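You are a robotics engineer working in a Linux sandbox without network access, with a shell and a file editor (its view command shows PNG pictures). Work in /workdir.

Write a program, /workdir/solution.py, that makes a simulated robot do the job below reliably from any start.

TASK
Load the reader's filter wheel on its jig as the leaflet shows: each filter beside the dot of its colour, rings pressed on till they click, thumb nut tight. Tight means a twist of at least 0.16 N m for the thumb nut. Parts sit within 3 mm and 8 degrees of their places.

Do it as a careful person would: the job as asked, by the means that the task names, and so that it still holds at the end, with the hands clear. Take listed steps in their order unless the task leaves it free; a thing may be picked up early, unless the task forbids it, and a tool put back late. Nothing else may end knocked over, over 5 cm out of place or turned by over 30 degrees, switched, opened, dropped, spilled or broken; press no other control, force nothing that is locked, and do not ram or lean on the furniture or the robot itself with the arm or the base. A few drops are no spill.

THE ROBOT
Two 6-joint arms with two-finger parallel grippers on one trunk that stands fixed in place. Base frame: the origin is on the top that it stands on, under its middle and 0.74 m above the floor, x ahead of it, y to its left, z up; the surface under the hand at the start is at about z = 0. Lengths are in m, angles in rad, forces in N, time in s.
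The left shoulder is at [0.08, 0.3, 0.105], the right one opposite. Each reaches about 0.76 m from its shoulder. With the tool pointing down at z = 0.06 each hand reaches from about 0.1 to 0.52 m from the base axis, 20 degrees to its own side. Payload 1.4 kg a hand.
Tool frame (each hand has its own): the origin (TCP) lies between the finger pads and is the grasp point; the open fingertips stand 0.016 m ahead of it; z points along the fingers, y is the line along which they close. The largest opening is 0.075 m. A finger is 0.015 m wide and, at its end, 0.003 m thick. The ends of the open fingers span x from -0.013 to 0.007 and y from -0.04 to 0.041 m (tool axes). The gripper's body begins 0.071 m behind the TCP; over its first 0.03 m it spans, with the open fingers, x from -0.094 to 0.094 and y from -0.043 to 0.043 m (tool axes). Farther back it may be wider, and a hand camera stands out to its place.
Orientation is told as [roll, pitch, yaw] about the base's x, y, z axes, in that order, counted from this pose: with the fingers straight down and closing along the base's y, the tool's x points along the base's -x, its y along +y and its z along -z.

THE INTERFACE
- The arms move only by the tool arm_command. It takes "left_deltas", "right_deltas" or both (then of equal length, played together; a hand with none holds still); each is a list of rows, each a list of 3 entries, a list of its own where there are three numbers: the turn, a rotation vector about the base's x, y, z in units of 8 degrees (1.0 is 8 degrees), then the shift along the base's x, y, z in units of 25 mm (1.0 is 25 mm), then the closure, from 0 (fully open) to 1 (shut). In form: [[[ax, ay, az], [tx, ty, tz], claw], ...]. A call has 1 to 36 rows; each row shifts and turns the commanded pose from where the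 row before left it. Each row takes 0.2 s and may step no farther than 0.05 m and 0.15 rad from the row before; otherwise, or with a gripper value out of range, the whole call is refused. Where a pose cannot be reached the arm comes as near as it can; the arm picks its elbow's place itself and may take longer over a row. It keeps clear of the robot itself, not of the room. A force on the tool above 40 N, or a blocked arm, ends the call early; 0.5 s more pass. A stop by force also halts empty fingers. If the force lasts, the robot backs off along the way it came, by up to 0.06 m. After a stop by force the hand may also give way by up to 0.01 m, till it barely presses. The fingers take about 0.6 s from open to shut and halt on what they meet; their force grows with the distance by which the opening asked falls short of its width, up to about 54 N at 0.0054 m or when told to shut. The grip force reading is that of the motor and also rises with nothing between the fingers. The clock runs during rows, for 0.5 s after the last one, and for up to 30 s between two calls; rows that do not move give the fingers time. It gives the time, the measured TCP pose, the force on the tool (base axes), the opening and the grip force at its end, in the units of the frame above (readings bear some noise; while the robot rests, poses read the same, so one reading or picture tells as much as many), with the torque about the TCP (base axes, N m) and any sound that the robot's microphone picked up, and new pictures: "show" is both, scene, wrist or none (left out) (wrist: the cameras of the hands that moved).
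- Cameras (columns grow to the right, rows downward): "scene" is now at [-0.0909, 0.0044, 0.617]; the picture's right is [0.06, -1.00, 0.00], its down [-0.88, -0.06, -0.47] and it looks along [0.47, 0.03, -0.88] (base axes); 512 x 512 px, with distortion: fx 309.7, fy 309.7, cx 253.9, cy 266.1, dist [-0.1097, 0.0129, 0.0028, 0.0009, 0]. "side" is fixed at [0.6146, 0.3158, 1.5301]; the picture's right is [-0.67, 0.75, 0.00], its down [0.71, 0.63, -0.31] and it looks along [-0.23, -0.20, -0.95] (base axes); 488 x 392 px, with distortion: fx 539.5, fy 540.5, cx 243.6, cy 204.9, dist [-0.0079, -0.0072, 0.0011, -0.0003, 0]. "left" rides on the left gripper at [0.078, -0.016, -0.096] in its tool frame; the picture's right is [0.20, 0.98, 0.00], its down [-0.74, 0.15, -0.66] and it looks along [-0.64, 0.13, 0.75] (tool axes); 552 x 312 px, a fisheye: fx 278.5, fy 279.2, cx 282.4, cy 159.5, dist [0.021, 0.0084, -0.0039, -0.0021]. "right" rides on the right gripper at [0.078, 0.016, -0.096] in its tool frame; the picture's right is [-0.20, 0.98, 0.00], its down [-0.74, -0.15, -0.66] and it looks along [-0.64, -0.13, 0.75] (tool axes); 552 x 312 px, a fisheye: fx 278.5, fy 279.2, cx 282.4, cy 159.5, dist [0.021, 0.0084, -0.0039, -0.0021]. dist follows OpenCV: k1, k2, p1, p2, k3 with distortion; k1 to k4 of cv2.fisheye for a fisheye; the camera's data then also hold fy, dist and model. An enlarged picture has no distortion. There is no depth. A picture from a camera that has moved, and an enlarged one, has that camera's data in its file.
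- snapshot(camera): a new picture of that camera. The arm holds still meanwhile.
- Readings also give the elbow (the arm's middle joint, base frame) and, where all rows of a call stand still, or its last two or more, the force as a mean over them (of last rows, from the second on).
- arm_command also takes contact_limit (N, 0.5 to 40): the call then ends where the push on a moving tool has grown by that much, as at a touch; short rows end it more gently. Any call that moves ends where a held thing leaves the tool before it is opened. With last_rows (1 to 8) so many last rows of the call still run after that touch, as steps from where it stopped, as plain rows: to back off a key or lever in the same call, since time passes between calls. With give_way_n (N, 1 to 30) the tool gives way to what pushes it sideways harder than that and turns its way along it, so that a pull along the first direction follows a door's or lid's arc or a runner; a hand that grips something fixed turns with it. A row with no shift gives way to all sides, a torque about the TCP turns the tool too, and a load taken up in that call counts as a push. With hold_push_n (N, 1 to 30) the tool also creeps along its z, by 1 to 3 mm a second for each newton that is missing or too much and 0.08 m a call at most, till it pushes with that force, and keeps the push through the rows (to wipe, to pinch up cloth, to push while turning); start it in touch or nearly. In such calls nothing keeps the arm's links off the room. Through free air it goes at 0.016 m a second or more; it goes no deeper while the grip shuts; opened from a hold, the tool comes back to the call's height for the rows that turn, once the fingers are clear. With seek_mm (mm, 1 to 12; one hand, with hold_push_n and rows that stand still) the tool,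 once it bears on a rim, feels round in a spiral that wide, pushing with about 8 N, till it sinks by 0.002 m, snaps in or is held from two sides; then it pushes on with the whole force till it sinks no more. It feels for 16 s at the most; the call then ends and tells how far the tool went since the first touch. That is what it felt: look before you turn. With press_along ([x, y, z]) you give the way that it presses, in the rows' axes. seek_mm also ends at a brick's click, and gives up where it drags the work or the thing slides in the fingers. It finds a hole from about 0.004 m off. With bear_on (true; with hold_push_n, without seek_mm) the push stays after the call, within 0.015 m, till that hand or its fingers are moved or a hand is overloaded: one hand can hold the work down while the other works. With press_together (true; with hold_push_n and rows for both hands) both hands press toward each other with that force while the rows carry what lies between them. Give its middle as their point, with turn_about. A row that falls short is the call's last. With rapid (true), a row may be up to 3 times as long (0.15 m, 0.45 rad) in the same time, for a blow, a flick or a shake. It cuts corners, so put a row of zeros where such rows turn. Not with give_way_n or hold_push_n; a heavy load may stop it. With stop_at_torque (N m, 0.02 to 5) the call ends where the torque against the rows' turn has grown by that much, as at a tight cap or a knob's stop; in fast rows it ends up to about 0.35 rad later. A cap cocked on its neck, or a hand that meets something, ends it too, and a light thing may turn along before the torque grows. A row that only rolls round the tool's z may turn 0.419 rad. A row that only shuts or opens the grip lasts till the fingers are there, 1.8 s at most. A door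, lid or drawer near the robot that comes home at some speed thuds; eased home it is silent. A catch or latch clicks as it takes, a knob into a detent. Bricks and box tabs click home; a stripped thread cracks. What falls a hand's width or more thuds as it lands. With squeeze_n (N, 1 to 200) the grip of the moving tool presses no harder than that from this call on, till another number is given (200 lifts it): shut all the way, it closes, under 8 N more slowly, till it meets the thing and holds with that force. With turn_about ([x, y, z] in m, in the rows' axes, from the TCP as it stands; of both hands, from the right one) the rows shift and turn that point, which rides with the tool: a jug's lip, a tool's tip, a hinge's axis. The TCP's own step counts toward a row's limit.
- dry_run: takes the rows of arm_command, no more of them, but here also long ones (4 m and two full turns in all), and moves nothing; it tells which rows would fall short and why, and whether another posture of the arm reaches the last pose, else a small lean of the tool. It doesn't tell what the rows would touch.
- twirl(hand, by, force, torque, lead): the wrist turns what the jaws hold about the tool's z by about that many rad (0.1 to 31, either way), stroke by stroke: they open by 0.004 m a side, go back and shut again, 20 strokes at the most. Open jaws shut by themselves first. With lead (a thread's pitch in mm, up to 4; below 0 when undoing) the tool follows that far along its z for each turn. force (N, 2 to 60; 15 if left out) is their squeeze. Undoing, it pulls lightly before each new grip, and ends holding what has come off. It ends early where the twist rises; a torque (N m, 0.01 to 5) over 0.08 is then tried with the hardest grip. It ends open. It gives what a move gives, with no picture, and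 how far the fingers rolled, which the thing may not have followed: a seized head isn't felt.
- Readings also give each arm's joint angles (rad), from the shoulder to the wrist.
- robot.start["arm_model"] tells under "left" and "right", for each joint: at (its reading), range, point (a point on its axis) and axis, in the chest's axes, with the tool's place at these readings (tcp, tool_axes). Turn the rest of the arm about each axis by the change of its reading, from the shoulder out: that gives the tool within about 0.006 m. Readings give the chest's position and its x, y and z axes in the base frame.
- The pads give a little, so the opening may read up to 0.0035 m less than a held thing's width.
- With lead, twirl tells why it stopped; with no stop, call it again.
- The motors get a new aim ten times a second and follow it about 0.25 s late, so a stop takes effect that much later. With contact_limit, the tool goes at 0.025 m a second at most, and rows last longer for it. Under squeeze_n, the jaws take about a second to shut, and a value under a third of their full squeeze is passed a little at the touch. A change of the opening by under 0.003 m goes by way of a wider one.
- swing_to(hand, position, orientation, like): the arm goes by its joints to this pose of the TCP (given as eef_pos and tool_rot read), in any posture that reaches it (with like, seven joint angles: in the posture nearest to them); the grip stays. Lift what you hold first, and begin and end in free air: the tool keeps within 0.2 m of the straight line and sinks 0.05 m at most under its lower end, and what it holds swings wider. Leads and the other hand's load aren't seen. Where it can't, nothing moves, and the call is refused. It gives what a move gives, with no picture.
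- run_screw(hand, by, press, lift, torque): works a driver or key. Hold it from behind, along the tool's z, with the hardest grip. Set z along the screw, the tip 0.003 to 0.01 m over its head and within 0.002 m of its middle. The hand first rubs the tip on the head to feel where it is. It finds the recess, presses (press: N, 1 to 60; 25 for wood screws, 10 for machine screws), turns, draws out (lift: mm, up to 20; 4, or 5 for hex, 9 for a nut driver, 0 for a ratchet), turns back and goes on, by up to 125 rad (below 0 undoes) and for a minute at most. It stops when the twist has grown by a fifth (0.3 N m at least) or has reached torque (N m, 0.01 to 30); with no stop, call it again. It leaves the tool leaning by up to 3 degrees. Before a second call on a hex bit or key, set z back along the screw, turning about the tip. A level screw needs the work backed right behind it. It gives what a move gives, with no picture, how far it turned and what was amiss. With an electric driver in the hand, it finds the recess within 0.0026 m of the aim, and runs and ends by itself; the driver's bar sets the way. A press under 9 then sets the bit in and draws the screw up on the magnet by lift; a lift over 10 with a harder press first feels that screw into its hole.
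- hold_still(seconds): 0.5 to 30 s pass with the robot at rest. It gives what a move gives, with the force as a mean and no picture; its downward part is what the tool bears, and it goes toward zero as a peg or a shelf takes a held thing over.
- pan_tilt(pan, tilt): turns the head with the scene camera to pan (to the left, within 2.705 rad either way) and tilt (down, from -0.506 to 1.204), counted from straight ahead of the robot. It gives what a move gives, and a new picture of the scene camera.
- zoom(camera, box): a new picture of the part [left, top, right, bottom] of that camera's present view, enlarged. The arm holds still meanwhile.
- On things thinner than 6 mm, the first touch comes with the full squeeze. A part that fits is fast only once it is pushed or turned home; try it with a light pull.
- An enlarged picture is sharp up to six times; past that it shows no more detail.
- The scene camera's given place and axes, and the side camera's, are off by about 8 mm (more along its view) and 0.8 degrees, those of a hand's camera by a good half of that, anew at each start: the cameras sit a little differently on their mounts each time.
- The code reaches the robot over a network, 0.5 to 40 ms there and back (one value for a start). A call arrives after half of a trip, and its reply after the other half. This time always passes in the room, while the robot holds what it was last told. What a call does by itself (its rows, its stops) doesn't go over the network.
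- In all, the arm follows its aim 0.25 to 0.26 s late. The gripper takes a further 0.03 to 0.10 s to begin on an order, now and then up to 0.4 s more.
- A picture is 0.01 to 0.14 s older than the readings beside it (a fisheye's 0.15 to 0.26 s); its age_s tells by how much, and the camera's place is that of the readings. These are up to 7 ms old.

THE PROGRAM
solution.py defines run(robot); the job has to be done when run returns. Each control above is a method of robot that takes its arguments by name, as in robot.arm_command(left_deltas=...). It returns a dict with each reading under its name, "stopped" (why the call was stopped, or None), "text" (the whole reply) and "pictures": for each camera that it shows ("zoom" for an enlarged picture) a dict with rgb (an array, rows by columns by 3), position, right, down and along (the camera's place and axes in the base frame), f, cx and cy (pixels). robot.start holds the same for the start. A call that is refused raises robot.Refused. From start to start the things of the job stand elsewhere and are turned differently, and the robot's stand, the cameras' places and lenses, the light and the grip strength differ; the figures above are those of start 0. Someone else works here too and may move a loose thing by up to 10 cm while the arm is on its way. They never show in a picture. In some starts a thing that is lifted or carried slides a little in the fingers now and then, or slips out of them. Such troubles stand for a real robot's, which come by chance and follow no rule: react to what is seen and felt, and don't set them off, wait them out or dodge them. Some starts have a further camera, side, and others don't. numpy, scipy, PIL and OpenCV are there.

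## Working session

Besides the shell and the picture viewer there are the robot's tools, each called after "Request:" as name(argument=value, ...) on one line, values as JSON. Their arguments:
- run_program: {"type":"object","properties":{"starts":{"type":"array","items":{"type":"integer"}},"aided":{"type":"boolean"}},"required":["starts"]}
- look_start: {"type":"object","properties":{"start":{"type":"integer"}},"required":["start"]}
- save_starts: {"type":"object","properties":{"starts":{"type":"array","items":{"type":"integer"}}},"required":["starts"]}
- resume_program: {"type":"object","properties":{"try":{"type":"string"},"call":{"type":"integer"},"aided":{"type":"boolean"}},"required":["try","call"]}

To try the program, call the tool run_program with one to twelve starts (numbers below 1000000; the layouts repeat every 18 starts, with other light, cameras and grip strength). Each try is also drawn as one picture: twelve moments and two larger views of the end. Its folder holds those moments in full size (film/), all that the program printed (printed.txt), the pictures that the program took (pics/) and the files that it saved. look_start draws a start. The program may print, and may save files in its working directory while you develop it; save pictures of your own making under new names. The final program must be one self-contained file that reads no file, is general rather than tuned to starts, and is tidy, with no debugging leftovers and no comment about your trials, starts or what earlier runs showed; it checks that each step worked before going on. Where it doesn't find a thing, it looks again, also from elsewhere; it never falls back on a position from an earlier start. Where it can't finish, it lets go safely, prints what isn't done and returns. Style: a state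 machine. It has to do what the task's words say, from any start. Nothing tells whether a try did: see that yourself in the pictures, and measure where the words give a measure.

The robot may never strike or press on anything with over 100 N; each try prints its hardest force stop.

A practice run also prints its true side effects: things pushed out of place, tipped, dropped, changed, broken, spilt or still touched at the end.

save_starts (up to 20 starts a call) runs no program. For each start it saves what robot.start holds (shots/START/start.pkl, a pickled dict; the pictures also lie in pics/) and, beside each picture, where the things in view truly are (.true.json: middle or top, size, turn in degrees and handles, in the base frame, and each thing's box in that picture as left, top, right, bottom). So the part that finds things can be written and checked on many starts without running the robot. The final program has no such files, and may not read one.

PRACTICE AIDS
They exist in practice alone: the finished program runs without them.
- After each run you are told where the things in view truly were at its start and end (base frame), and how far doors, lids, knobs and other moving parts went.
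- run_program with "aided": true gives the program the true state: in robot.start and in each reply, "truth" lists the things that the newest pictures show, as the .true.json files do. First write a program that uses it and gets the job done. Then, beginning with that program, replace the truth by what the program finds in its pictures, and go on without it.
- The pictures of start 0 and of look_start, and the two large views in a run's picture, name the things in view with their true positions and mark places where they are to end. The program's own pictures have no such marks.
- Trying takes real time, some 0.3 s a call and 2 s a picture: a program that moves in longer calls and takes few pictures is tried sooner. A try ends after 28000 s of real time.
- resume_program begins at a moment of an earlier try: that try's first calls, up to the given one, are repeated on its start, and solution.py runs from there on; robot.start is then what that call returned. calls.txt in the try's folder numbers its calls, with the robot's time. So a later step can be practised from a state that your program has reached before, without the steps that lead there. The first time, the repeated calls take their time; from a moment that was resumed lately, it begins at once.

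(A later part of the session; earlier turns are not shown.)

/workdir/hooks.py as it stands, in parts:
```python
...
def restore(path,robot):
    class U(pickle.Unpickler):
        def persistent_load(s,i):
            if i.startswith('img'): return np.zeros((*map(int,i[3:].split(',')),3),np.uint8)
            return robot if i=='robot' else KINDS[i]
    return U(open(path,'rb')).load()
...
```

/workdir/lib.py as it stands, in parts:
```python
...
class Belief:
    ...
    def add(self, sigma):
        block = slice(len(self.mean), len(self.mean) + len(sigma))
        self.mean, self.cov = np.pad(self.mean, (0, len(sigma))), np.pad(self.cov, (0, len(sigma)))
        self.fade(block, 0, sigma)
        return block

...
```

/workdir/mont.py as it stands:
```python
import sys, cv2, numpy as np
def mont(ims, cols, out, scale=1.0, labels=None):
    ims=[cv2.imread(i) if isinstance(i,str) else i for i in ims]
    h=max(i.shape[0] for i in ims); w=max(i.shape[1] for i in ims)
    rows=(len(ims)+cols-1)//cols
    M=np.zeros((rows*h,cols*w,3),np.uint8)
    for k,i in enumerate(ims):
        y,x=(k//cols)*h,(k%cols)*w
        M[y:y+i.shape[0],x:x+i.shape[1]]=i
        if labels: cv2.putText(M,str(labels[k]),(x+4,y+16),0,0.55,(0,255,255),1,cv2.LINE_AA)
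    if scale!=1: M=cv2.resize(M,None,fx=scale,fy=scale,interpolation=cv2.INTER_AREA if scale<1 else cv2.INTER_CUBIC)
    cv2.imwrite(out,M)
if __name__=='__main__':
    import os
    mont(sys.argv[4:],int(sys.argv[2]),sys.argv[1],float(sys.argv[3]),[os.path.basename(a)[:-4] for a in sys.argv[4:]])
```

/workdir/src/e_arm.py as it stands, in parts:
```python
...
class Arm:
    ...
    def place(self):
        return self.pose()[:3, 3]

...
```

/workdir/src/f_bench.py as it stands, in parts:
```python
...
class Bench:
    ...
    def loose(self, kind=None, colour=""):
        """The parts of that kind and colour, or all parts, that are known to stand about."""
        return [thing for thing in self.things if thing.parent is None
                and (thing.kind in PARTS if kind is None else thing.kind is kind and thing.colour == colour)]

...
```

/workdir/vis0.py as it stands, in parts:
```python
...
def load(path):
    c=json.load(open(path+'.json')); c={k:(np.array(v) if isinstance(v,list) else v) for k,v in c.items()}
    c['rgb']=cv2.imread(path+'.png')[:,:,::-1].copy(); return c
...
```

Request:
run_program(starts=[1,2,3,4,8,10,11,13,17])

```text
start 1: the program ran to its end; ended at 34 s after 26 calls; force stops 0; side effects: none; picture: runs/024_start1/film.png
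truly, at the start (base frame, m): filter wheel middle [0.176, 0.142, 0.013], turned -55.0 degrees; purple filter middle [0.316, -0.239, 0.009], turned -112.0 degrees; blue filter middle [0.28, -0.133, 0.009], turned 58.0 degrees; green filter middle [0.468, -0.243, 0.009], turned -4.0 degrees; yellow filter middle [0.237, -0.3, 0.009], turned 43.0 degrees; orange filter middle [0.337, -0.295, 0.009], turned 162.0 degrees; red filter middle [0.337, -0.147, 0.009], turned -169.0 degrees; dust cover middle [0.373, 0.325, 0.009], turned -83.0 degrees; retaining ring middle [0.438, -0.093, 0.008], turned -37.0 degrees; retaining ring middle [0.393, -0.213, 0.008], turned -81.0 degrees; retaining ring middle [0.409, -0.281, 0.008], turned -93.0 degrees; retaining ring middle [0.458, -0.17, 0.008], turned 11.0 degrees; retaining ring middle [0.593, -0.242, 0.008], turned 79.0 degrees; retaining ring middle [0.475, -0.306, 0.008], turned 40.0 degrees; thumb nut middle [0.328, 0.122, 0.012], turned -58.0 degrees; red sample tube middle [0.268, -0.431, 0.065], turned -90.0 degrees
truly, at the end (base frame, m): filter wheel middle [0.176, 0.142, 0.013], turned -55.0 degrees; purple filter middle [0.316, -0.239, 0.009], turned -112.0 degrees; blue filter middle [0.28, -0.133, 0.009], turned 58.0 degrees; green filter middle [0.468, -0.243, 0.009], turned -4.0 degrees; yellow filter middle [0.237, -0.3, 0.009], turned 43.0 degrees; orange filter middle [0.337, -0.295, 0.009], turned 162.0 degrees; red filter middle [0.337, -0.147, 0.009], turned -169.0 degrees; dust cover middle [0.373, 0.325, 0.009], turned -83.0 degrees; retaining ring middle [0.438, -0.093, 0.008], turned -37.0 degrees; retaining ring middle [0.393, -0.213, 0.008], turned -81.0 degrees; retaining ring middle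 [0.409, -0.281, 0.008], turned -93.0 degrees; retaining ring middle [0.458, -0.17, 0.008], turned 11.0 degrees; retaining ring middle [0.593, -0.242, 0.008], turned 79.0 degrees; retaining ring middle [0.475, -0.306, 0.008], turned 40.0 degrees; thumb nut middle [0.328, 0.122, 0.012], turned -58.0 degrees; blue sample tube middle [0.268, -0.557, 0.065], turned -90.0 degrees
16 things

start 2: the program ran to its end; ended at 33 s after 26 calls; force stops 0; side effects: none; picture: runs/024_start2/film.png
truly, at the start (base frame, m): filter wheel middle [0.227, 0.161, 0.013], turned 76.0 degrees; purple filter middle [0.302, -0.154, 0.009], turned -29.0 degrees; blue filter middle [0.225, 0.037, 0.009], turned -126.0 degrees; green filter middle [0.324, -0.314, 0.009], turned -68.0 degrees; yellow filter middle [0.224, -0.308, 0.009], turned -148.0 degrees; orange filter middle [0.139, -0.118, 0.009], turned 96.0 degrees; red filter middle [0.276, -0.093, 0.009], turned 175.0 degrees; dust cover middle [0.403, 0.338, 0.009], turned -90.0 degrees; retaining ring middle [0.376, -0.09, 0.008], turned -101.0 degrees; retaining ring middle [0.398, -0.198, 0.008], turned -109.0 degrees; retaining ring middle [0.312, -0.24, 0.008], turned 32.0 degrees; retaining ring middle [0.438, -0.123, 0.008], turned -83.0 degrees; retaining ring middle [0.511, -0.24, 0.008], turned -6.0 degrees; retaining ring middle [0.478, -0.361, 0.008], turned -76.0 degrees; thumb nut middle [0.362, 0.186, 0.012], turned -166.0 degrees; red sample tube middle [0.268, -0.431, 0.065], turned -90.0 degrees
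truly, at the end (base frame, m): filter wheel middle [0.227, 0.161, 0.013], turned 76.0 degrees; purple filter middle [0.302, -0.154, 0.009], turned -29.0 degrees; blue filter middle [0.225, 0.037, 0.009], turned -126.0 degrees; green filter middle [0.324, -0.314, 0.009], turned -68.0 degrees; yellow filter middle [0.224, -0.308, 0.009], turned -148.0 degrees; orange filter middle [0.139, -0.118, 0.009], turned 96.0 degrees; red filter middle [0.276, -0.093, 0.009], turned 175.0 degrees; dust cover middle [0.403, 0.338, 0.009], turned -90.0 degrees; retaining ring middle [0.376, -0.09, 0.008], turned -101.0 degrees; retaining ring middle [0.398, -0.198, 0.008], turned -109.0 degrees; retaining ring middle [0.312, -0.24, 0.008], turned 32.0 degrees; retaining ring middle [0.438, -0.123, 0.008], turned -83.0 degrees; retaining ring middle [0.511, -0.24, 0.008], turned -6.0 degrees; retaining ring middle [0.478, -0.361, 0.008], turned -76.0 degrees; thumb nut middle [0.362, 0.186, 0.012], turned -166.0 degrees; tube block middle [0.267, -0.495, 0.025], turned -90.0 degrees
17 things

start 3: the program ran to its end; ended at 110 s after 52 calls; force stops 0; side effects: none; picture: runs/024_start3/film.png
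truly, at the start (base frame, m): filter wheel middle [0.252, 0.205, 0.013], turned -33.0 degrees; purple filter middle [0.323, -0.201, 0.009], turned 154.0 degrees; blue filter middle [0.228, -0.108, 0.009], turned 132.0 degrees; green filter middle [0.26, -0.38, 0.009], turned 6.0 degrees; yellow filter middle [0.244, -0.175, 0.009], turned -109.0 degrees; orange filter middle [0.294, -0.308, 0.009], turned 163.0 degrees; red filter middle [0.212, -0.029, 0.009], turned 77.0 degrees; dust cover middle [0.395, 0.408, 0.009], turned 85.0 degrees; retaining ring middle [0.365, -0.094, 0.008], turned -33.0 degrees; retaining ring middle [0.407, -0.242, 0.008], turned -99.0 degrees; retaining ring middle [0.418, -0.324, 0.008], turned 98.0 degrees; retaining ring middle [0.471, -0.104, 0.008], turned 67.0 degrees; retaining ring middle [0.504, -0.232, 0.008], turned -152.0 degrees; retaining ring middle [0.556, -0.329, 0.008], turned -119.0 degrees; thumb nut middle [0.481, 0.115, 0.012], turned -66.0 degrees; red sample tube middle [0.268, -0.431, 0.065], turned -90.0 degrees
truly, at the end (base frame, m): filter wheel middle [0.252, 0.205, 0.013], turned -33.0 degrees; purple filter middle [0.323, -0.201, 0.009], turned 154.0 degrees; blue filter middle [0.228, -0.108, 0.009], turned 132.0 degrees; yellow filter middle [0.244, -0.175, 0.009], turned -109.0 degrees; orange filter middle [0.294, -0.308, 0.009], turned 163.0 degrees; red filter middle [0.212, -0.029, 0.009], turned 77.0 degrees; dust cover middle [0.395, 0.408, 0.009], turned 85.0 degrees; retaining ring middle [0.365, -0.094, 0.008], turned -33.0 degrees; retaining ring middle [0.407, -0.242, 0.008], turned -99.0 degrees; retaining ring middle [0.418, -0.324, 0.008], turned 98.0 degrees; retaining ring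 middle [0.471, -0.104, 0.008], turned 67.0 degrees; retaining ring middle [0.504, -0.232, 0.008], turned -152.0 degrees; retaining ring middle [0.556, -0.329, 0.008], turned -119.0 degrees; thumb nut middle [0.481, 0.115, 0.012], turned -66.0 degrees; blue sample tube middle [0.268, -0.557, 0.065], turned -90.0 degrees; blue sample tube middle [0.268, -0.515, 0.065], turned -90.0 degrees
16 things

start 4: the program ran to its end; ended at 33 s after 26 calls; force stops 0; side effects: none; picture: runs/024_start4/film.png
truly, at the start (base frame, m): filter wheel middle [0.205, 0.227, 0.013], turned -87.0 degrees; purple filter middle [0.316, -0.233, 0.009], turned 0.0 degrees; blue filter middle [0.181, -0.038, 0.009], turned 160.0 degrees; green filter middle [0.251, -0.368, 0.009], turned -125.0 degrees; yellow filter middle [0.211, -0.279, 0.009], turned -59.0 degrees; orange filter middle [0.106, -0.2, 0.009], turned -95.0 degrees; red filter middle [0.261, -0.151, 0.009], turned -23.0 degrees; dust cover middle [0.424, 0.24, 0.009], turned -96.0 degrees; retaining ring middle [0.33, -0.107, 0.008], turned -116.0 degrees; retaining ring middle [0.414, -0.223, 0.008], turned -174.0 degrees; retaining ring middle [0.36, -0.336, 0.008], turned 59.0 degrees; retaining ring middle [0.459, -0.135, 0.008], turned -22.0 degrees; retaining ring middle [0.601, -0.244, 0.008], turned -149.0 degrees; retaining ring middle [0.485, -0.33, 0.008], turned 16.0 degrees; thumb nut middle [0.487, 0.051, 0.012], turned -88.0 degrees; red sample tube middle [0.268, -0.431, 0.065], turned -90.0 degrees
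truly, at the end (base frame, m): filter wheel middle [0.205, 0.227, 0.013], turned -87.0 degrees; purple filter middle [0.316, -0.233, 0.009], turned 0.0 degrees; blue filter middle [0.181, -0.038, 0.009], turned 160.0 degrees; green filter middle [0.251, -0.368, 0.009], turned -125.0 degrees; yellow filter middle [0.211, -0.279, 0.009], turned -59.0 degrees; orange filter middle [0.106, -0.2, 0.009], turned -95.0 degrees; red filter middle [0.261, -0.151, 0.009], turned -23.0 degrees; dust cover middle [0.424, 0.24, 0.009], turned -96.0 degrees; retaining ring middle [0.33, -0.107, 0.008], turned -116.0 degrees; retaining ring middle [0.414, -0.223, 0.008], turned -174.0 degrees; retaining ring middle [0.36, -0.336, 0.008], turned 59.0 degrees; retaining ring middle [0.459, -0.135, 0.008], turned -22.0 degrees; retaining ring middle [0.601, -0.244, 0.008], turned -149.0 degrees; retaining ring middle [0.485, -0.33, 0.008], turned 16.0 degrees; thumb nut middle [0.487, 0.051, 0.012], turned -88.0 degrees; blue sample tube middle [0.268, -0.557, 0.065], turned -90.0 degrees
16 things

start 8: the program ran to its end; ended at 28 s after 23 calls; force stops 0; side effects: none; picture: runs/024_start8/film.png
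truly, at the start (base frame, m): filter wheel middle [0.189, 0.027, 0.013], turned 148.0 degrees; purple filter middle [0.307, -0.344, 0.009], turned 55.0 degrees; blue filter middle [0.234, -0.119, 0.009], turned 80.0 degrees; green filter middle [0.382, -0.524, 0.009], turned 45.0 degrees; yellow filter middle [0.208, -0.424, 0.009], turned -80.0 degrees; orange filter middle [0.174, -0.223, 0.009], turned -128.0 degrees; red filter middle [0.232, -0.262, 0.009], turned -9.0 degrees; dust cover middle [0.527, 0.21, 0.009], turned 170.0 degrees; retaining ring middle [0.266, -0.189, 0.008], turned -54.0 degrees; retaining ring middle [0.388, -0.271, 0.008], turned -107.0 degrees; retaining ring middle [0.346, -0.416, 0.008], turned 45.0 degrees; retaining ring middle [0.465, -0.262, 0.008], turned -35.0 degrees; retaining ring middle [0.489, -0.438, 0.008], turned -56.0 degrees; retaining ring middle [0.545, -0.508, 0.008], turned -16.0 degrees; thumb nut middle [0.485, -0.097, 0.012], turned -78.0 degrees; wheel leaflet middle [0.628, -0.132, 0.133], turned -89.0 degrees
truly, at the end (base frame, m): filter wheel middle [0.189, 0.027, 0.013], turned 148.0 degrees; purple filter middle [0.307, -0.344, 0.009], turned 55.0 degrees; blue filter middle [0.234, -0.119, 0.009], turned 80.0 degrees; green filter middle [0.382, -0.524, 0.009], turned 45.0 degrees; yellow filter middle [0.208, -0.424, 0.009], turned -80.0 degrees; orange filter middle [0.174, -0.223, 0.009], turned -128.0 degrees; red filter middle [0.232, -0.262, 0.009], turned -9.0 degrees; dust cover middle [0.527, 0.21, 0.009], turned 170.0 degrees; retaining ring middle [0.266, -0.189, 0.008], turned -54.0 degrees; retaining ring middle [0.388, -0.271, 0.008], turned -107.0 degrees; retaining ring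 middle [0.346, -0.416, 0.008], turned 45.0 degrees; retaining ring middle [0.465, -0.262, 0.008], turned -35.0 degrees; retaining ring middle [0.489, -0.438, 0.008], turned -56.0 degrees; retaining ring middle [0.545, -0.508, 0.008], turned -16.0 degrees; thumb nut middle [0.485, -0.097, 0.012], turned -78.0 degrees; blue sample tube middle [0.268, -0.707, 0.065], turned -90.0 degrees
17 things

start 10: the program ran to its end; ended at 58 s after 38 calls; force stops 0; side effects: none; picture: runs/024_start10/film.png
truly, at the start (base frame, m): filter wheel middle [0.172, -0.003, 0.013], turned -169.0 degrees; purple filter middle [0.359, -0.415, 0.009], turned 16.0 degrees; blue filter middle [0.14, -0.308, 0.009], turned 13.0 degrees; green filter middle [0.29, -0.531, 0.009], turned -5.0 degrees; yellow filter middle [0.137, -0.52, 0.009], turned -56.0 degrees; orange filter middle [0.178, -0.42, 0.009], turned -16.0 degrees; red filter middle [0.273, -0.308, 0.009], turned -12.0 degrees; dust cover middle [0.406, 0.15, 0.009], turned -73.0 degrees; retaining ring middle [0.34, -0.254, 0.008], turned 102.0 degrees; retaining ring middle [0.262, -0.395, 0.008], turned -121.0 degrees; retaining ring middle [0.417, -0.437, 0.008], turned 153.0 degrees; retaining ring middle [0.356, -0.343, 0.008], turned -114.0 degrees; retaining ring middle [0.422, -0.359, 0.008], turned -75.0 degrees; retaining ring middle [0.525, -0.402, 0.008], turned 129.0 degrees; thumb nut middle [0.322, -0.023, 0.012], turned -24.0 degrees; wheel leaflet middle [0.572, -0.095, 0.133], turned -94.0 degrees
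truly, at the end (base frame, m): filter wheel middle [0.172, -0.003, 0.013], turned -169.0 degrees; purple filter middle [0.359, -0.415, 0.009], turned 16.0 degrees; blue filter middle [0.14, -0.308, 0.009], turned 13.0 degrees; green filter middle [0.29, -0.531, 0.009], turned -5.0 degrees; yellow filter middle [0.137, -0.52, 0.009], turned -56.0 degrees; orange filter middle [0.178, -0.42, 0.009], turned -16.0 degrees; red filter middle [0.273, -0.308, 0.009], turned -12.0 degrees; dust cover middle [0.406, 0.15, 0.009], turned -73.0 degrees; retaining ring middle [0.34, -0.254, 0.008], turned 102.0 degrees; retaining ring middle [0.262, -0.395, 0.008], turned -121.0 degrees; retaining ring middle [0.417, -0.437, 0.008], turned 153.0 degrees; retaining ring middle [0.356, -0.343, 0.008], turned -114.0 degrees; retaining ring middle [0.422, -0.359, 0.008], turned -75.0 degrees; retaining ring middle [0.525, -0.402, 0.008], turned 129.0 degrees; thumb nut middle [0.322, -0.023, 0.012], turned -24.0 degrees; wheel leaflet middle [0.572, -0.095, 0.133], turned -94.0 degrees
17 things

start 11: the program ran to its end; ended at 74 s after 43 calls; force stops 0; side effects: none; picture: runs/024_start11/film.png
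truly, at the start (base frame, m): filter wheel middle [0.13, 0.627, 0.013], turned -60.0 degrees; purple filter middle [0.187, 0.354, 0.009], turned -66.0 degrees; blue filter middle [0.198, 0.446, 0.009], turned -58.0 degrees; green filter middle [0.308, 0.161, 0.009], turned -103.0 degrees; yellow filter middle [0.21, 0.123, 0.009], turned 76.0 degrees; orange filter middle [0.234, 0.263, 0.009], turned 7.0 degrees; red filter middle [0.249, 0.312, 0.009], turned -90.0 degrees; dust cover middle [0.425, 0.76, 0.009], turned -94.0 degrees; retaining ring middle [0.348, 0.334, 0.008], turned -70.0 degrees; retaining ring middle [0.418, 0.262, 0.008], turned -32.0 degrees; retaining ring middle [0.297, 0.086, 0.008], turned -40.0 degrees; retaining ring middle [0.421, 0.351, 0.008], turned 90.0 degrees; retaining ring middle [0.544, 0.186, 0.008], turned 31.0 degrees; retaining ring middle [0.295, 0.257, 0.008], turned 14.0 degrees; thumb nut middle [0.382, 0.585, 0.012], turned 159.0 degrees; rotor leaflet middle [0.571, -0.29, 0.133], turned -90.0 degrees
truly, at the end (base frame, m): filter wheel middle [0.13, 0.627, 0.013], turned -60.0 degrees; purple filter middle [0.187, 0.354, 0.009], turned -66.0 degrees; blue filter middle [0.198, 0.446, 0.009], turned -58.0 degrees; green filter middle [0.308, 0.161, 0.009], turned -103.0 degrees; yellow filter middle [0.21, 0.123, 0.009], turned 76.0 degrees; orange filter middle [0.234, 0.263, 0.009], turned 7.0 degrees; red filter middle [0.249, 0.312, 0.009], turned -90.0 degrees; dust cover middle [0.425, 0.76, 0.009], turned -94.0 degrees; retaining ring middle [0.348, 0.334, 0.008], turned -70.0 degrees; retaining ring middle [0.418, 0.262, 0.008], turned -32.0 degrees; retaining ring middle [0.297, 0.086, 0.008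], turned -40.0 degrees; retaining ring middle [0.421, 0.351, 0.008], turned 90.0 degrees; retaining ring middle [0.544, 0.186, 0.008], turned 31.0 degrees; retaining ring middle [0.295, 0.257, 0.008], turned 14.0 degrees; thumb nut middle [0.382, 0.585, 0.012], turned 159.0 degrees; rotor bucket middle [0.202, -0.455, 0.045], turned -90.0 degrees
18 things

start 13: the program ran to its end; ended at 33 s after 26 calls; force stops 0; side effects: none; picture: runs/024_start13/film.png
truly, at the start (base frame, m): filter wheel middle [0.22, 0.075, 0.013], turned -63.0 degrees; purple filter middle [0.336, -0.272, 0.009], turned -140.0 degrees; blue filter middle [0.219, -0.115, 0.009], turned 157.0 degrees; green filter middle [0.225, -0.372, 0.009], turned -103.0 degrees; yellow filter middle [0.268, -0.323, 0.009], turned -48.0 degrees; orange filter middle [0.191, -0.181, 0.009], turned -130.0 degrees; red filter middle [0.286, -0.16, 0.009], turned 4.0 degrees; dust cover middle [0.475, 0.209, 0.009], turned -76.0 degrees; retaining ring middle [0.394, -0.246, 0.008], turned -102.0 degrees; retaining ring middle [0.402, -0.326, 0.008], turned -99.0 degrees; retaining ring middle [0.328, -0.427, 0.008], turned 25.0 degrees; retaining ring middle [0.472, -0.217, 0.008], turned -96.0 degrees; retaining ring middle [0.473, -0.29, 0.008], turned 136.0 degrees; retaining ring middle [0.516, -0.356, 0.008], turned -76.0 degrees; thumb nut middle [0.47, 0.034, 0.012], turned 91.0 degrees; red sample tube middle [0.268, -0.531, 0.065], turned -90.0 degrees
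truly, at the end (base frame, m): filter wheel middle [0.22, 0.075, 0.013], turned -63.0 degrees; purple filter middle [0.336, -0.272, 0.009], turned -140.0 degrees; blue filter middle [0.219, -0.115, 0.009], turned 157.0 degrees; green filter middle [0.225, -0.372, 0.009], turned -103.0 degrees; yellow filter middle [0.268, -0.323, 0.009], turned -48.0 degrees; orange filter middle [0.191, -0.181, 0.009], turned -130.0 degrees; red filter middle [0.286, -0.16, 0.009], turned 4.0 degrees; dust cover middle [0.475, 0.209, 0.009], turned -76.0 degrees; retaining ring middle [0.394, -0.246, 0.008], turned -102.0 degrees; retaining ring middle [0.402, -0.326, 0.008], turned -99.0 degrees; retaining ring middle [0.328, -0.427, 0.008], turned 25.0 degrees; retaining ring middle [0.472, -0.217, 0.008], turned -96.0 degrees; retaining ring middle [0.473, -0.29, 0.008], turned 136.0 degrees; retaining ring middle [0.516, -0.356, 0.008], turned -76.0 degrees; thumb nut middle [0.47, 0.034, 0.012], turned 91.0 degrees; blue sample tube middle [0.268, -0.657, 0.065], turned -90.0 degrees
17 things

start 17: the program ran to its end; ended at 82 s after 46 calls; force stops 0; side effects: none; picture: runs/024_start17/film.png
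truly, at the start (base frame, m): filter wheel middle [0.17, 0.107, 0.013], turned -39.0 degrees; purple filter middle [0.192, -0.328, 0.009], turned -98.0 degrees; blue filter middle [0.231, -0.244, 0.009], turned 20.0 degrees; green filter middle [0.272, -0.373, 0.009], turned 10.0 degrees; yellow filter middle [0.151, -0.519, 0.009], turned -164.0 degrees; orange filter middle [0.146, -0.307, 0.009], turned -27.0 degrees; red filter middle [0.142, -0.201, 0.009], turned -76.0 degrees; dust cover middle [0.386, 0.181, 0.009], turned -117.0 degrees; retaining ring middle [0.23, -0.162, 0.008], turned 137.0 degrees; retaining ring middle [0.344, -0.339, 0.008], turned -74.0 degrees; retaining ring middle [0.439, -0.426, 0.008], turned 10.0 degrees; retaining ring middle [0.418, -0.279, 0.008], turned -25.0 degrees; retaining ring middle [0.347, -0.403, 0.008], turned -70.0 degrees; retaining ring middle [0.509, -0.498, 0.008], turned -155.0 degrees; thumb nut middle [0.409, 0.008, 0.012], turned -85.0 degrees; wheel leaflet middle [0.572, -0.152, 0.133], turned -93.0 degrees
truly, at the end (base frame, m): filter wheel middle [0.17, 0.107, 0.013], turned -39.0 degrees; purple filter middle [0.192, -0.328, 0.009], turned -98.0 degrees; blue filter middle [0.231, -0.244, 0.009], turned 20.0 degrees; green filter middle [0.272, -0.373, 0.009], turned 10.0 degrees; yellow filter middle [0.151, -0.519, 0.009], turned -164.0 degrees; orange filter middle [0.146, -0.307, 0.009], turned -27.0 degrees; red filter middle [0.142, -0.201, 0.009], turned -76.0 degrees; dust cover middle [0.386, 0.181, 0.009], turned -117.0 degrees; retaining ring middle [0.23, -0.162, 0.008], turned 137.0 degrees; retaining ring middle [0.344, -0.339, 0.008], turned -74.0 degrees; retaining ring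 middle [0.439, -0.426, 0.008], turned 10.0 degrees; retaining ring middle [0.418, -0.279, 0.008], turned -25.0 degrees; retaining ring middle [0.347, -0.403, 0.008], turned -70.0 degrees; retaining ring middle [0.509, -0.498, 0.008], turned -155.0 degrees; thumb nut middle [0.409, 0.008, 0.012], turned -85.0 degrees; red sample tube middle [0.218, -0.581, 0.065], turned -90.0 degrees
20 things
```

```bash
cd /workdir && cat > chk.py <<'EOF'
"""compare a survey with the truth of its layout"""
from hooks import *
import sys,json,glob,re
def truth(s):
    T={}
    for f in glob.glob(f'shots/{s%18}/pics/*.true.json'):
        for t in json.load(open(f))['things']:
            if any(k in t['name'] for k in ('filter','ring','dust cover','thumb nut')): T[(t['name'],tuple(t['centre']))]=t
    return list(T.values())
if __name__=='__main__':
  for run in sys.argv[1:]:
    s=int(run.split('start')[1]); j=restore(run+'/job.pkl',None); T=truth(s); out=[]; used=set()
    for t in j.bench.loose():
        d=[np.hypot(*(t.place()[:2]-x['centre'][:2])) for x in T]; i=int(np.argmin(d))
        if d[i]>.03 or t.kind.name not in T[i]['name'] or t.colour not in T[i]['name']: out.append(('FALSE',t.name,(t.place()[:2]*1e3).round()))
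        else: used.add(i)
    print(run,'jig',j.bench.jig.place()*1e3,out,'MISSED',[(x['name'],x['centre']) for i,x in enumerate(T) if i not in used])
EOF
python3 chk.py runs/024_start*; python3 mont.py tmp/a.png 3 1 runs/024_start{2,3,4,8,10,11}/clutter.png
```

```text
runs/024_start1 jig [390.72  11.54  -0.05] [] MISSED []
runs/024_start10 jig [ 335.91 -131.87   -0.1 ] [] MISSED []
runs/024_start11 jig [336.77 488.26  -0.03] [] MISSED []
runs/024_start13 jig [368.71 -90.63  -0.22] [] MISSED []
runs/024_start17 jig [ 332.58 -130.97   -0.22] [] MISSED []
runs/024_start2 jig [389.78  15.83   0.02] [] MISSED []
runs/024_start3 jig [389.57  17.67  -0.04] [('FALSE', 'nut', array([629.,  73.])), ('FALSE', 'ring', array([646., 150.]))] MISSED [('blue filter', [0.228, -0.108, 0.009]), ('red filter', [0.212, -0.029, 0.009])]
runs/024_start4 jig [388.52  14.04  -0.1 ] [] MISSED []
runs/024_start8 jig [ 387.23 -141.66   -0.03] [] MISSED []
```

```bash
cd /workdir && for s in 2 3 8 10 11 13 17; do echo $s; grep "FOUND jig" runs/024_start$s/log.txt; grep "match jig share 0.[6-9]" runs/024_start$s/log.txt | cut -c1-130; done; python3 mont.py tmp/b.png 3 1 runs/024_start3/ov/00{12,13,14,15,16,17}.jpg; ls runs/024_start3/ov
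```

```text
2
FOUND jig [389.78  15.83   0.02] -179.6
FOUND jig [388.72  19.78  -0.07] -179.6
  [17] match jig share 0.95 n 297 at [389.29  20.15   2.37] d [-0.04 -0.17  0.36] [-0.71  0.84  2.37] rest [-0.17 -0.01  0.22]
  [17] match jig share 0.95 n 179 at [388.3   21.3   -0.13] d [ -0.07   0.32 -11.65] [10.3   1.99 -0.13] rest [ 0.2   0.03 -0.37]
  [18] match jig share 0.98 n 297 at [388.95  17.58   1.63] d [-0.06  0.29 -0.06] [ 0.5  -3.51  1.62] rest [-0.42  0.04  0.54]
3
FOUND jig [389.57  17.67  -0.04] -0.5
  [17] match jig share 0.78 n 244 at [381.96  15.32  -6.09] d [-0.47  0.89 -0.1 ] [ 5.96  2.35 -6.09] rest [ 1.06 -0.02 -1.35]
  [18] match jig share 0.83 n 258 at [395.25  16.51   2.59] d [-0.25 -0.53 -0.33] [ 5.35 -3.39  2.59] rest [-0.23  0.02  0.29]
8
FOUND jig [ 387.23 -141.66   -0.03] 180.0
FOUND jig [ 387.17 -141.55   -0.09] -180.0
  [16] match jig share 0.95 n 294 at [ 391.25 -138.81   -1.71] d [ 0.21 -0.19 -0.15] [ 1.25  0.26 -1.71] rest [ 0.24 -0.06 -0.3 ]
  [16] match jig share 0.96 n 172 at [ 389.64 -140.67   -1.41] d [ 0.12  0.22 -2.13] [11.64 -1.6  -1.41] rest [ 0.45 -0.16 -0.82]
  [17] match jig share 0.86 n 225 at [ 388.97 -140.87    0.84] d [-0.2   0.1  -0.09] [-0.51  0.32  0.8 ] rest [-0.34  0.08  0.43]
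10
FOUND jig [ 335.91 -131.87   -0.1 ] -179.7
FOUND jig [ 332.7  -131.01   -0.1 ] -179.6
  [18] match jig share 0.95 n 294 at [ 333.47 -136.72   -1.44] d [0.4  0.22 0.23] [ 1.47 -0.25 -1.44] rest [ 0.11 -0.03 -0.15]
  [18] match jig share 0.94 n 291 at [ 333.6  -139.91   -1.88] d [0.08 0.19 0.41] [ 1.6  -1.44 -1.88] rest [ 0.24 -0.07 -0.34]
  [20] match jig share 0.83 n 192 at [ 331.47 -138.94   -1.88] d [-0.07  0.37  0.08] [-5.45  2.07 -1.94] rest [-0.08  0.02  0.11]
11
FOUND jig [336.77 488.26  -0.03] -179.3
FOUND jig [337.61 487.8   -0.04] -179.3
FOUND jig [336.72 489.22   0.02] -179.4
  [19] match jig share 0.96 n 271 at [339.53 487.35  -3.28] d [-0.31 -0.03  0.8 ] [ 3.53  3.21 -3.28] rest [ 0.74  0.72 -1.08]
  [19] match jig share 0.92 n 277 at [341.08 491.02  -0.77] d [ 0.03 -0.17 -1.3 ] [ 1.08  0.88 -0.77] rest [ 0.28  0.27 -0.4 ]
  [19] match jig share 0.98 n 222 at [338.44 491.32   0.86] d [ 0.09 -0.12  0.62] [-1.56 -0.83  0.86] rest [-0.12 -0.11  0.16]
  [20] match jig share 0.90 n 166 at [338.5  490.44  -0.04] d [ 0.12  0.06 -0.05] [ 0.74  1.2  -0.04] rest [ 0.06  0.06 -0.09]
13
FOUND jig [368.71 -90.63  -0.22] -179.9
FOUND jig [368.55 -78.62  -0.1 ] -179.8
  [17] match jig share 0.95 n 295 at [369.73 -76.66  -0.67] d [-0.29  0.52  0.34] [ 1.73  0.21 -0.67] rest [ 0.02 -0.01 -0.03]
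  [17] match jig share 0.93 n 233 at [375.88 -77.23   0.58] d [-0.33 -0.32 -1.61] [-0.12 -0.35  0.58] rest [ 0.08 -0.01 -0.06]
  [18] match jig share 0.75 n 200 at [374.01 -87.88   0.6 ] d [-0.31  0.12 -0.06] [  0.92 -15.75   0.62] rest [-0.18  0.04  0.24]
17
FOUND jig [ 332.58 -130.97   -0.22] -179.0
FOUND jig [ 334.46 -134.1    -0.07] -178.9
  [18] match jig share 0.88 n 274 at [ 330.73 -132.23   -5.73] d [-0.22  0.67 -1.29] [ 4.73 -1.57 -5.73] rest [ 0.72 -0.23 -1.04]
  [18] match jig share 0.94 n 291 at [ 338.59 -134.     -0.78] d [-0.26 -0.31  0.75] [ 0.59 -1.34 -0.78] rest [ 0.21 -0.06 -0.3 ]
  [20] match jig share 0.91 n 157 at [ 337.48 -132.68   -2.33] d [-0.16 -0.09  0.03] [ 3.16 -3.04 -2.34] rest [ 0.2  -0.04 -0.29]
0004.jpg
0006.jpg
0017.jpg
0018.jpg
0026.jpg
0036.jpg
0039.jpg
0041.jpg[ WARN:0@0.012] global loadsave.cpp:275 findDecoder imread_('runs/024_start3/ov/0012.jpg'): can't open/read file: check file path/integrity
[ WARN:0@0.012] global loadsave.cpp:275 findDecoder imread_('runs/024_start3/ov/0013.jpg'): can't open/read file: check file path/integrity
[ WARN:0@0.012] global loadsave.cpp:275 findDecoder imread_('runs/024_start3/ov/0014.jpg'): can't open/read file: check file path/integrity
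[ WARN:0@0.012] global loadsave.cpp:275 findDecoder imread_('runs/024_start3/ov/0015.jpg'): can't open/read file: check file path/integrity
[ WARN:0@0.012] global loadsave.cpp:275 findDecoder imread_('runs/024_start3/ov/0016.jpg'): can't open/read file: check file path/integrity
Traceback (most recent call last):
  File "/workdir/mont.py", line 15, in <module>
    mont(sys.argv[4:],int(sys.argv[2]),sys.argv[1],float(sys.argv[3]),[os.path.basename(a)[:-4] for a in sys.argv[4:]])
    ~~~~^^^^^^^^^^^^^^^^^^^^^^^^^^^^^^^^^^^^^^^^^^^^^^^^^^^^^^^^^^^^^^^^^^^^^^^^^^^^^^^^^^^^^^^^^^^^^^^^^^^^^^^^^^^^^^^
  File "/workdir/mont.py", line 4, in mont
    h=max(i.shape[0] for i in ims); w=max(i.shape[1] for i in ims)
  File "/workdir/mont.py", line 4, in <genexpr>
    h=max(i.shape[0] for i in ims); w=max(i.shape[1] for i in ims)
          ^^^^^^^
AttributeError: 'NoneType' object has no attribute 'shape'
```

View /workdir/tmp/a.png

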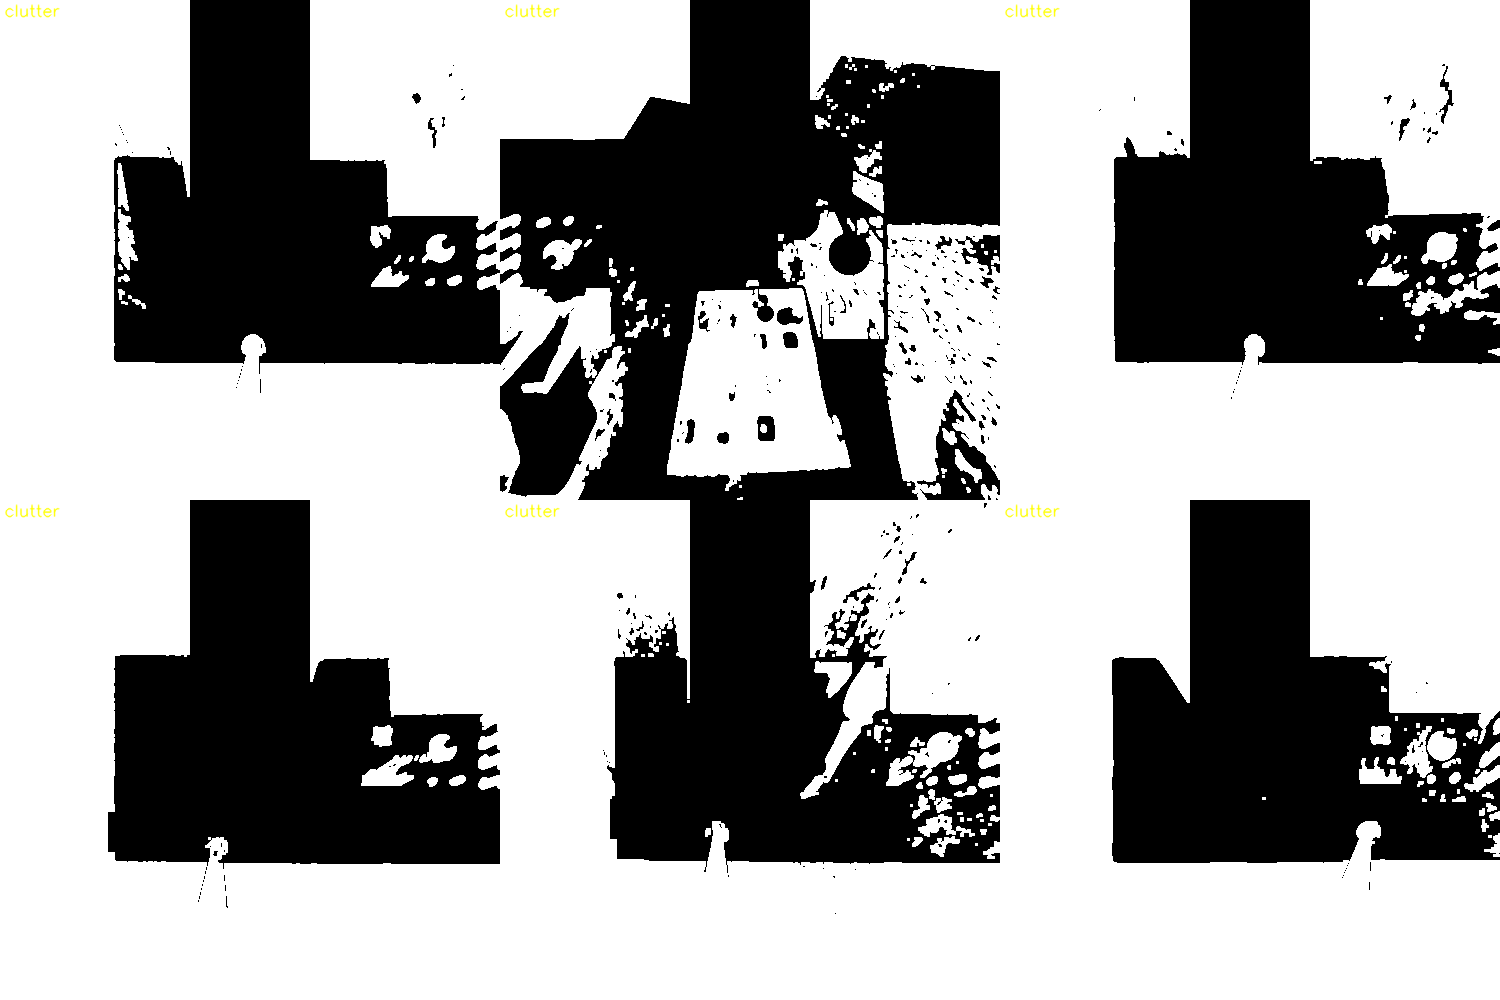

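```bash
cd /workdir && python3 mont.py tmp/a.png 3 0.8 $(ls runs/024_start10/pics/*_scene.png | sed -n '2,7p') && grep rows runs/024_start10/log.txt | cut -c1-200
```

```text
[5] t=12.5 left rows 30 {} at [ -5.4 665.4 210.1] yaw 100 lean 29.8 open 75.0 F [-1.2  2.7  1.4] M [-0.01, 0.03, 0.0]  
[7] t=19.5 right rows 31 {} at [  -5.4 -664.3  209.6] yaw -100 lean 30.0 open 75.2 F [-0.4 -0.1 -1.5] M [-0.03, 0.01, 0.0]  
[28] t=46.1 left rows 29 {} at [360.6  298.69 209.8 ] yaw 0 lean 30.2 open 75.0 F [ 1.8 -0.1  0.5] M [0.0, 0.05, 0.02]  
[29] t=52.4 right rows 29 {} at [ 360.   -300.49  209.3 ] yaw -0 lean 29.7 open 75.2 F [1.1 0.9 1.4] M [0.0, 0.03, -0.03]  
```

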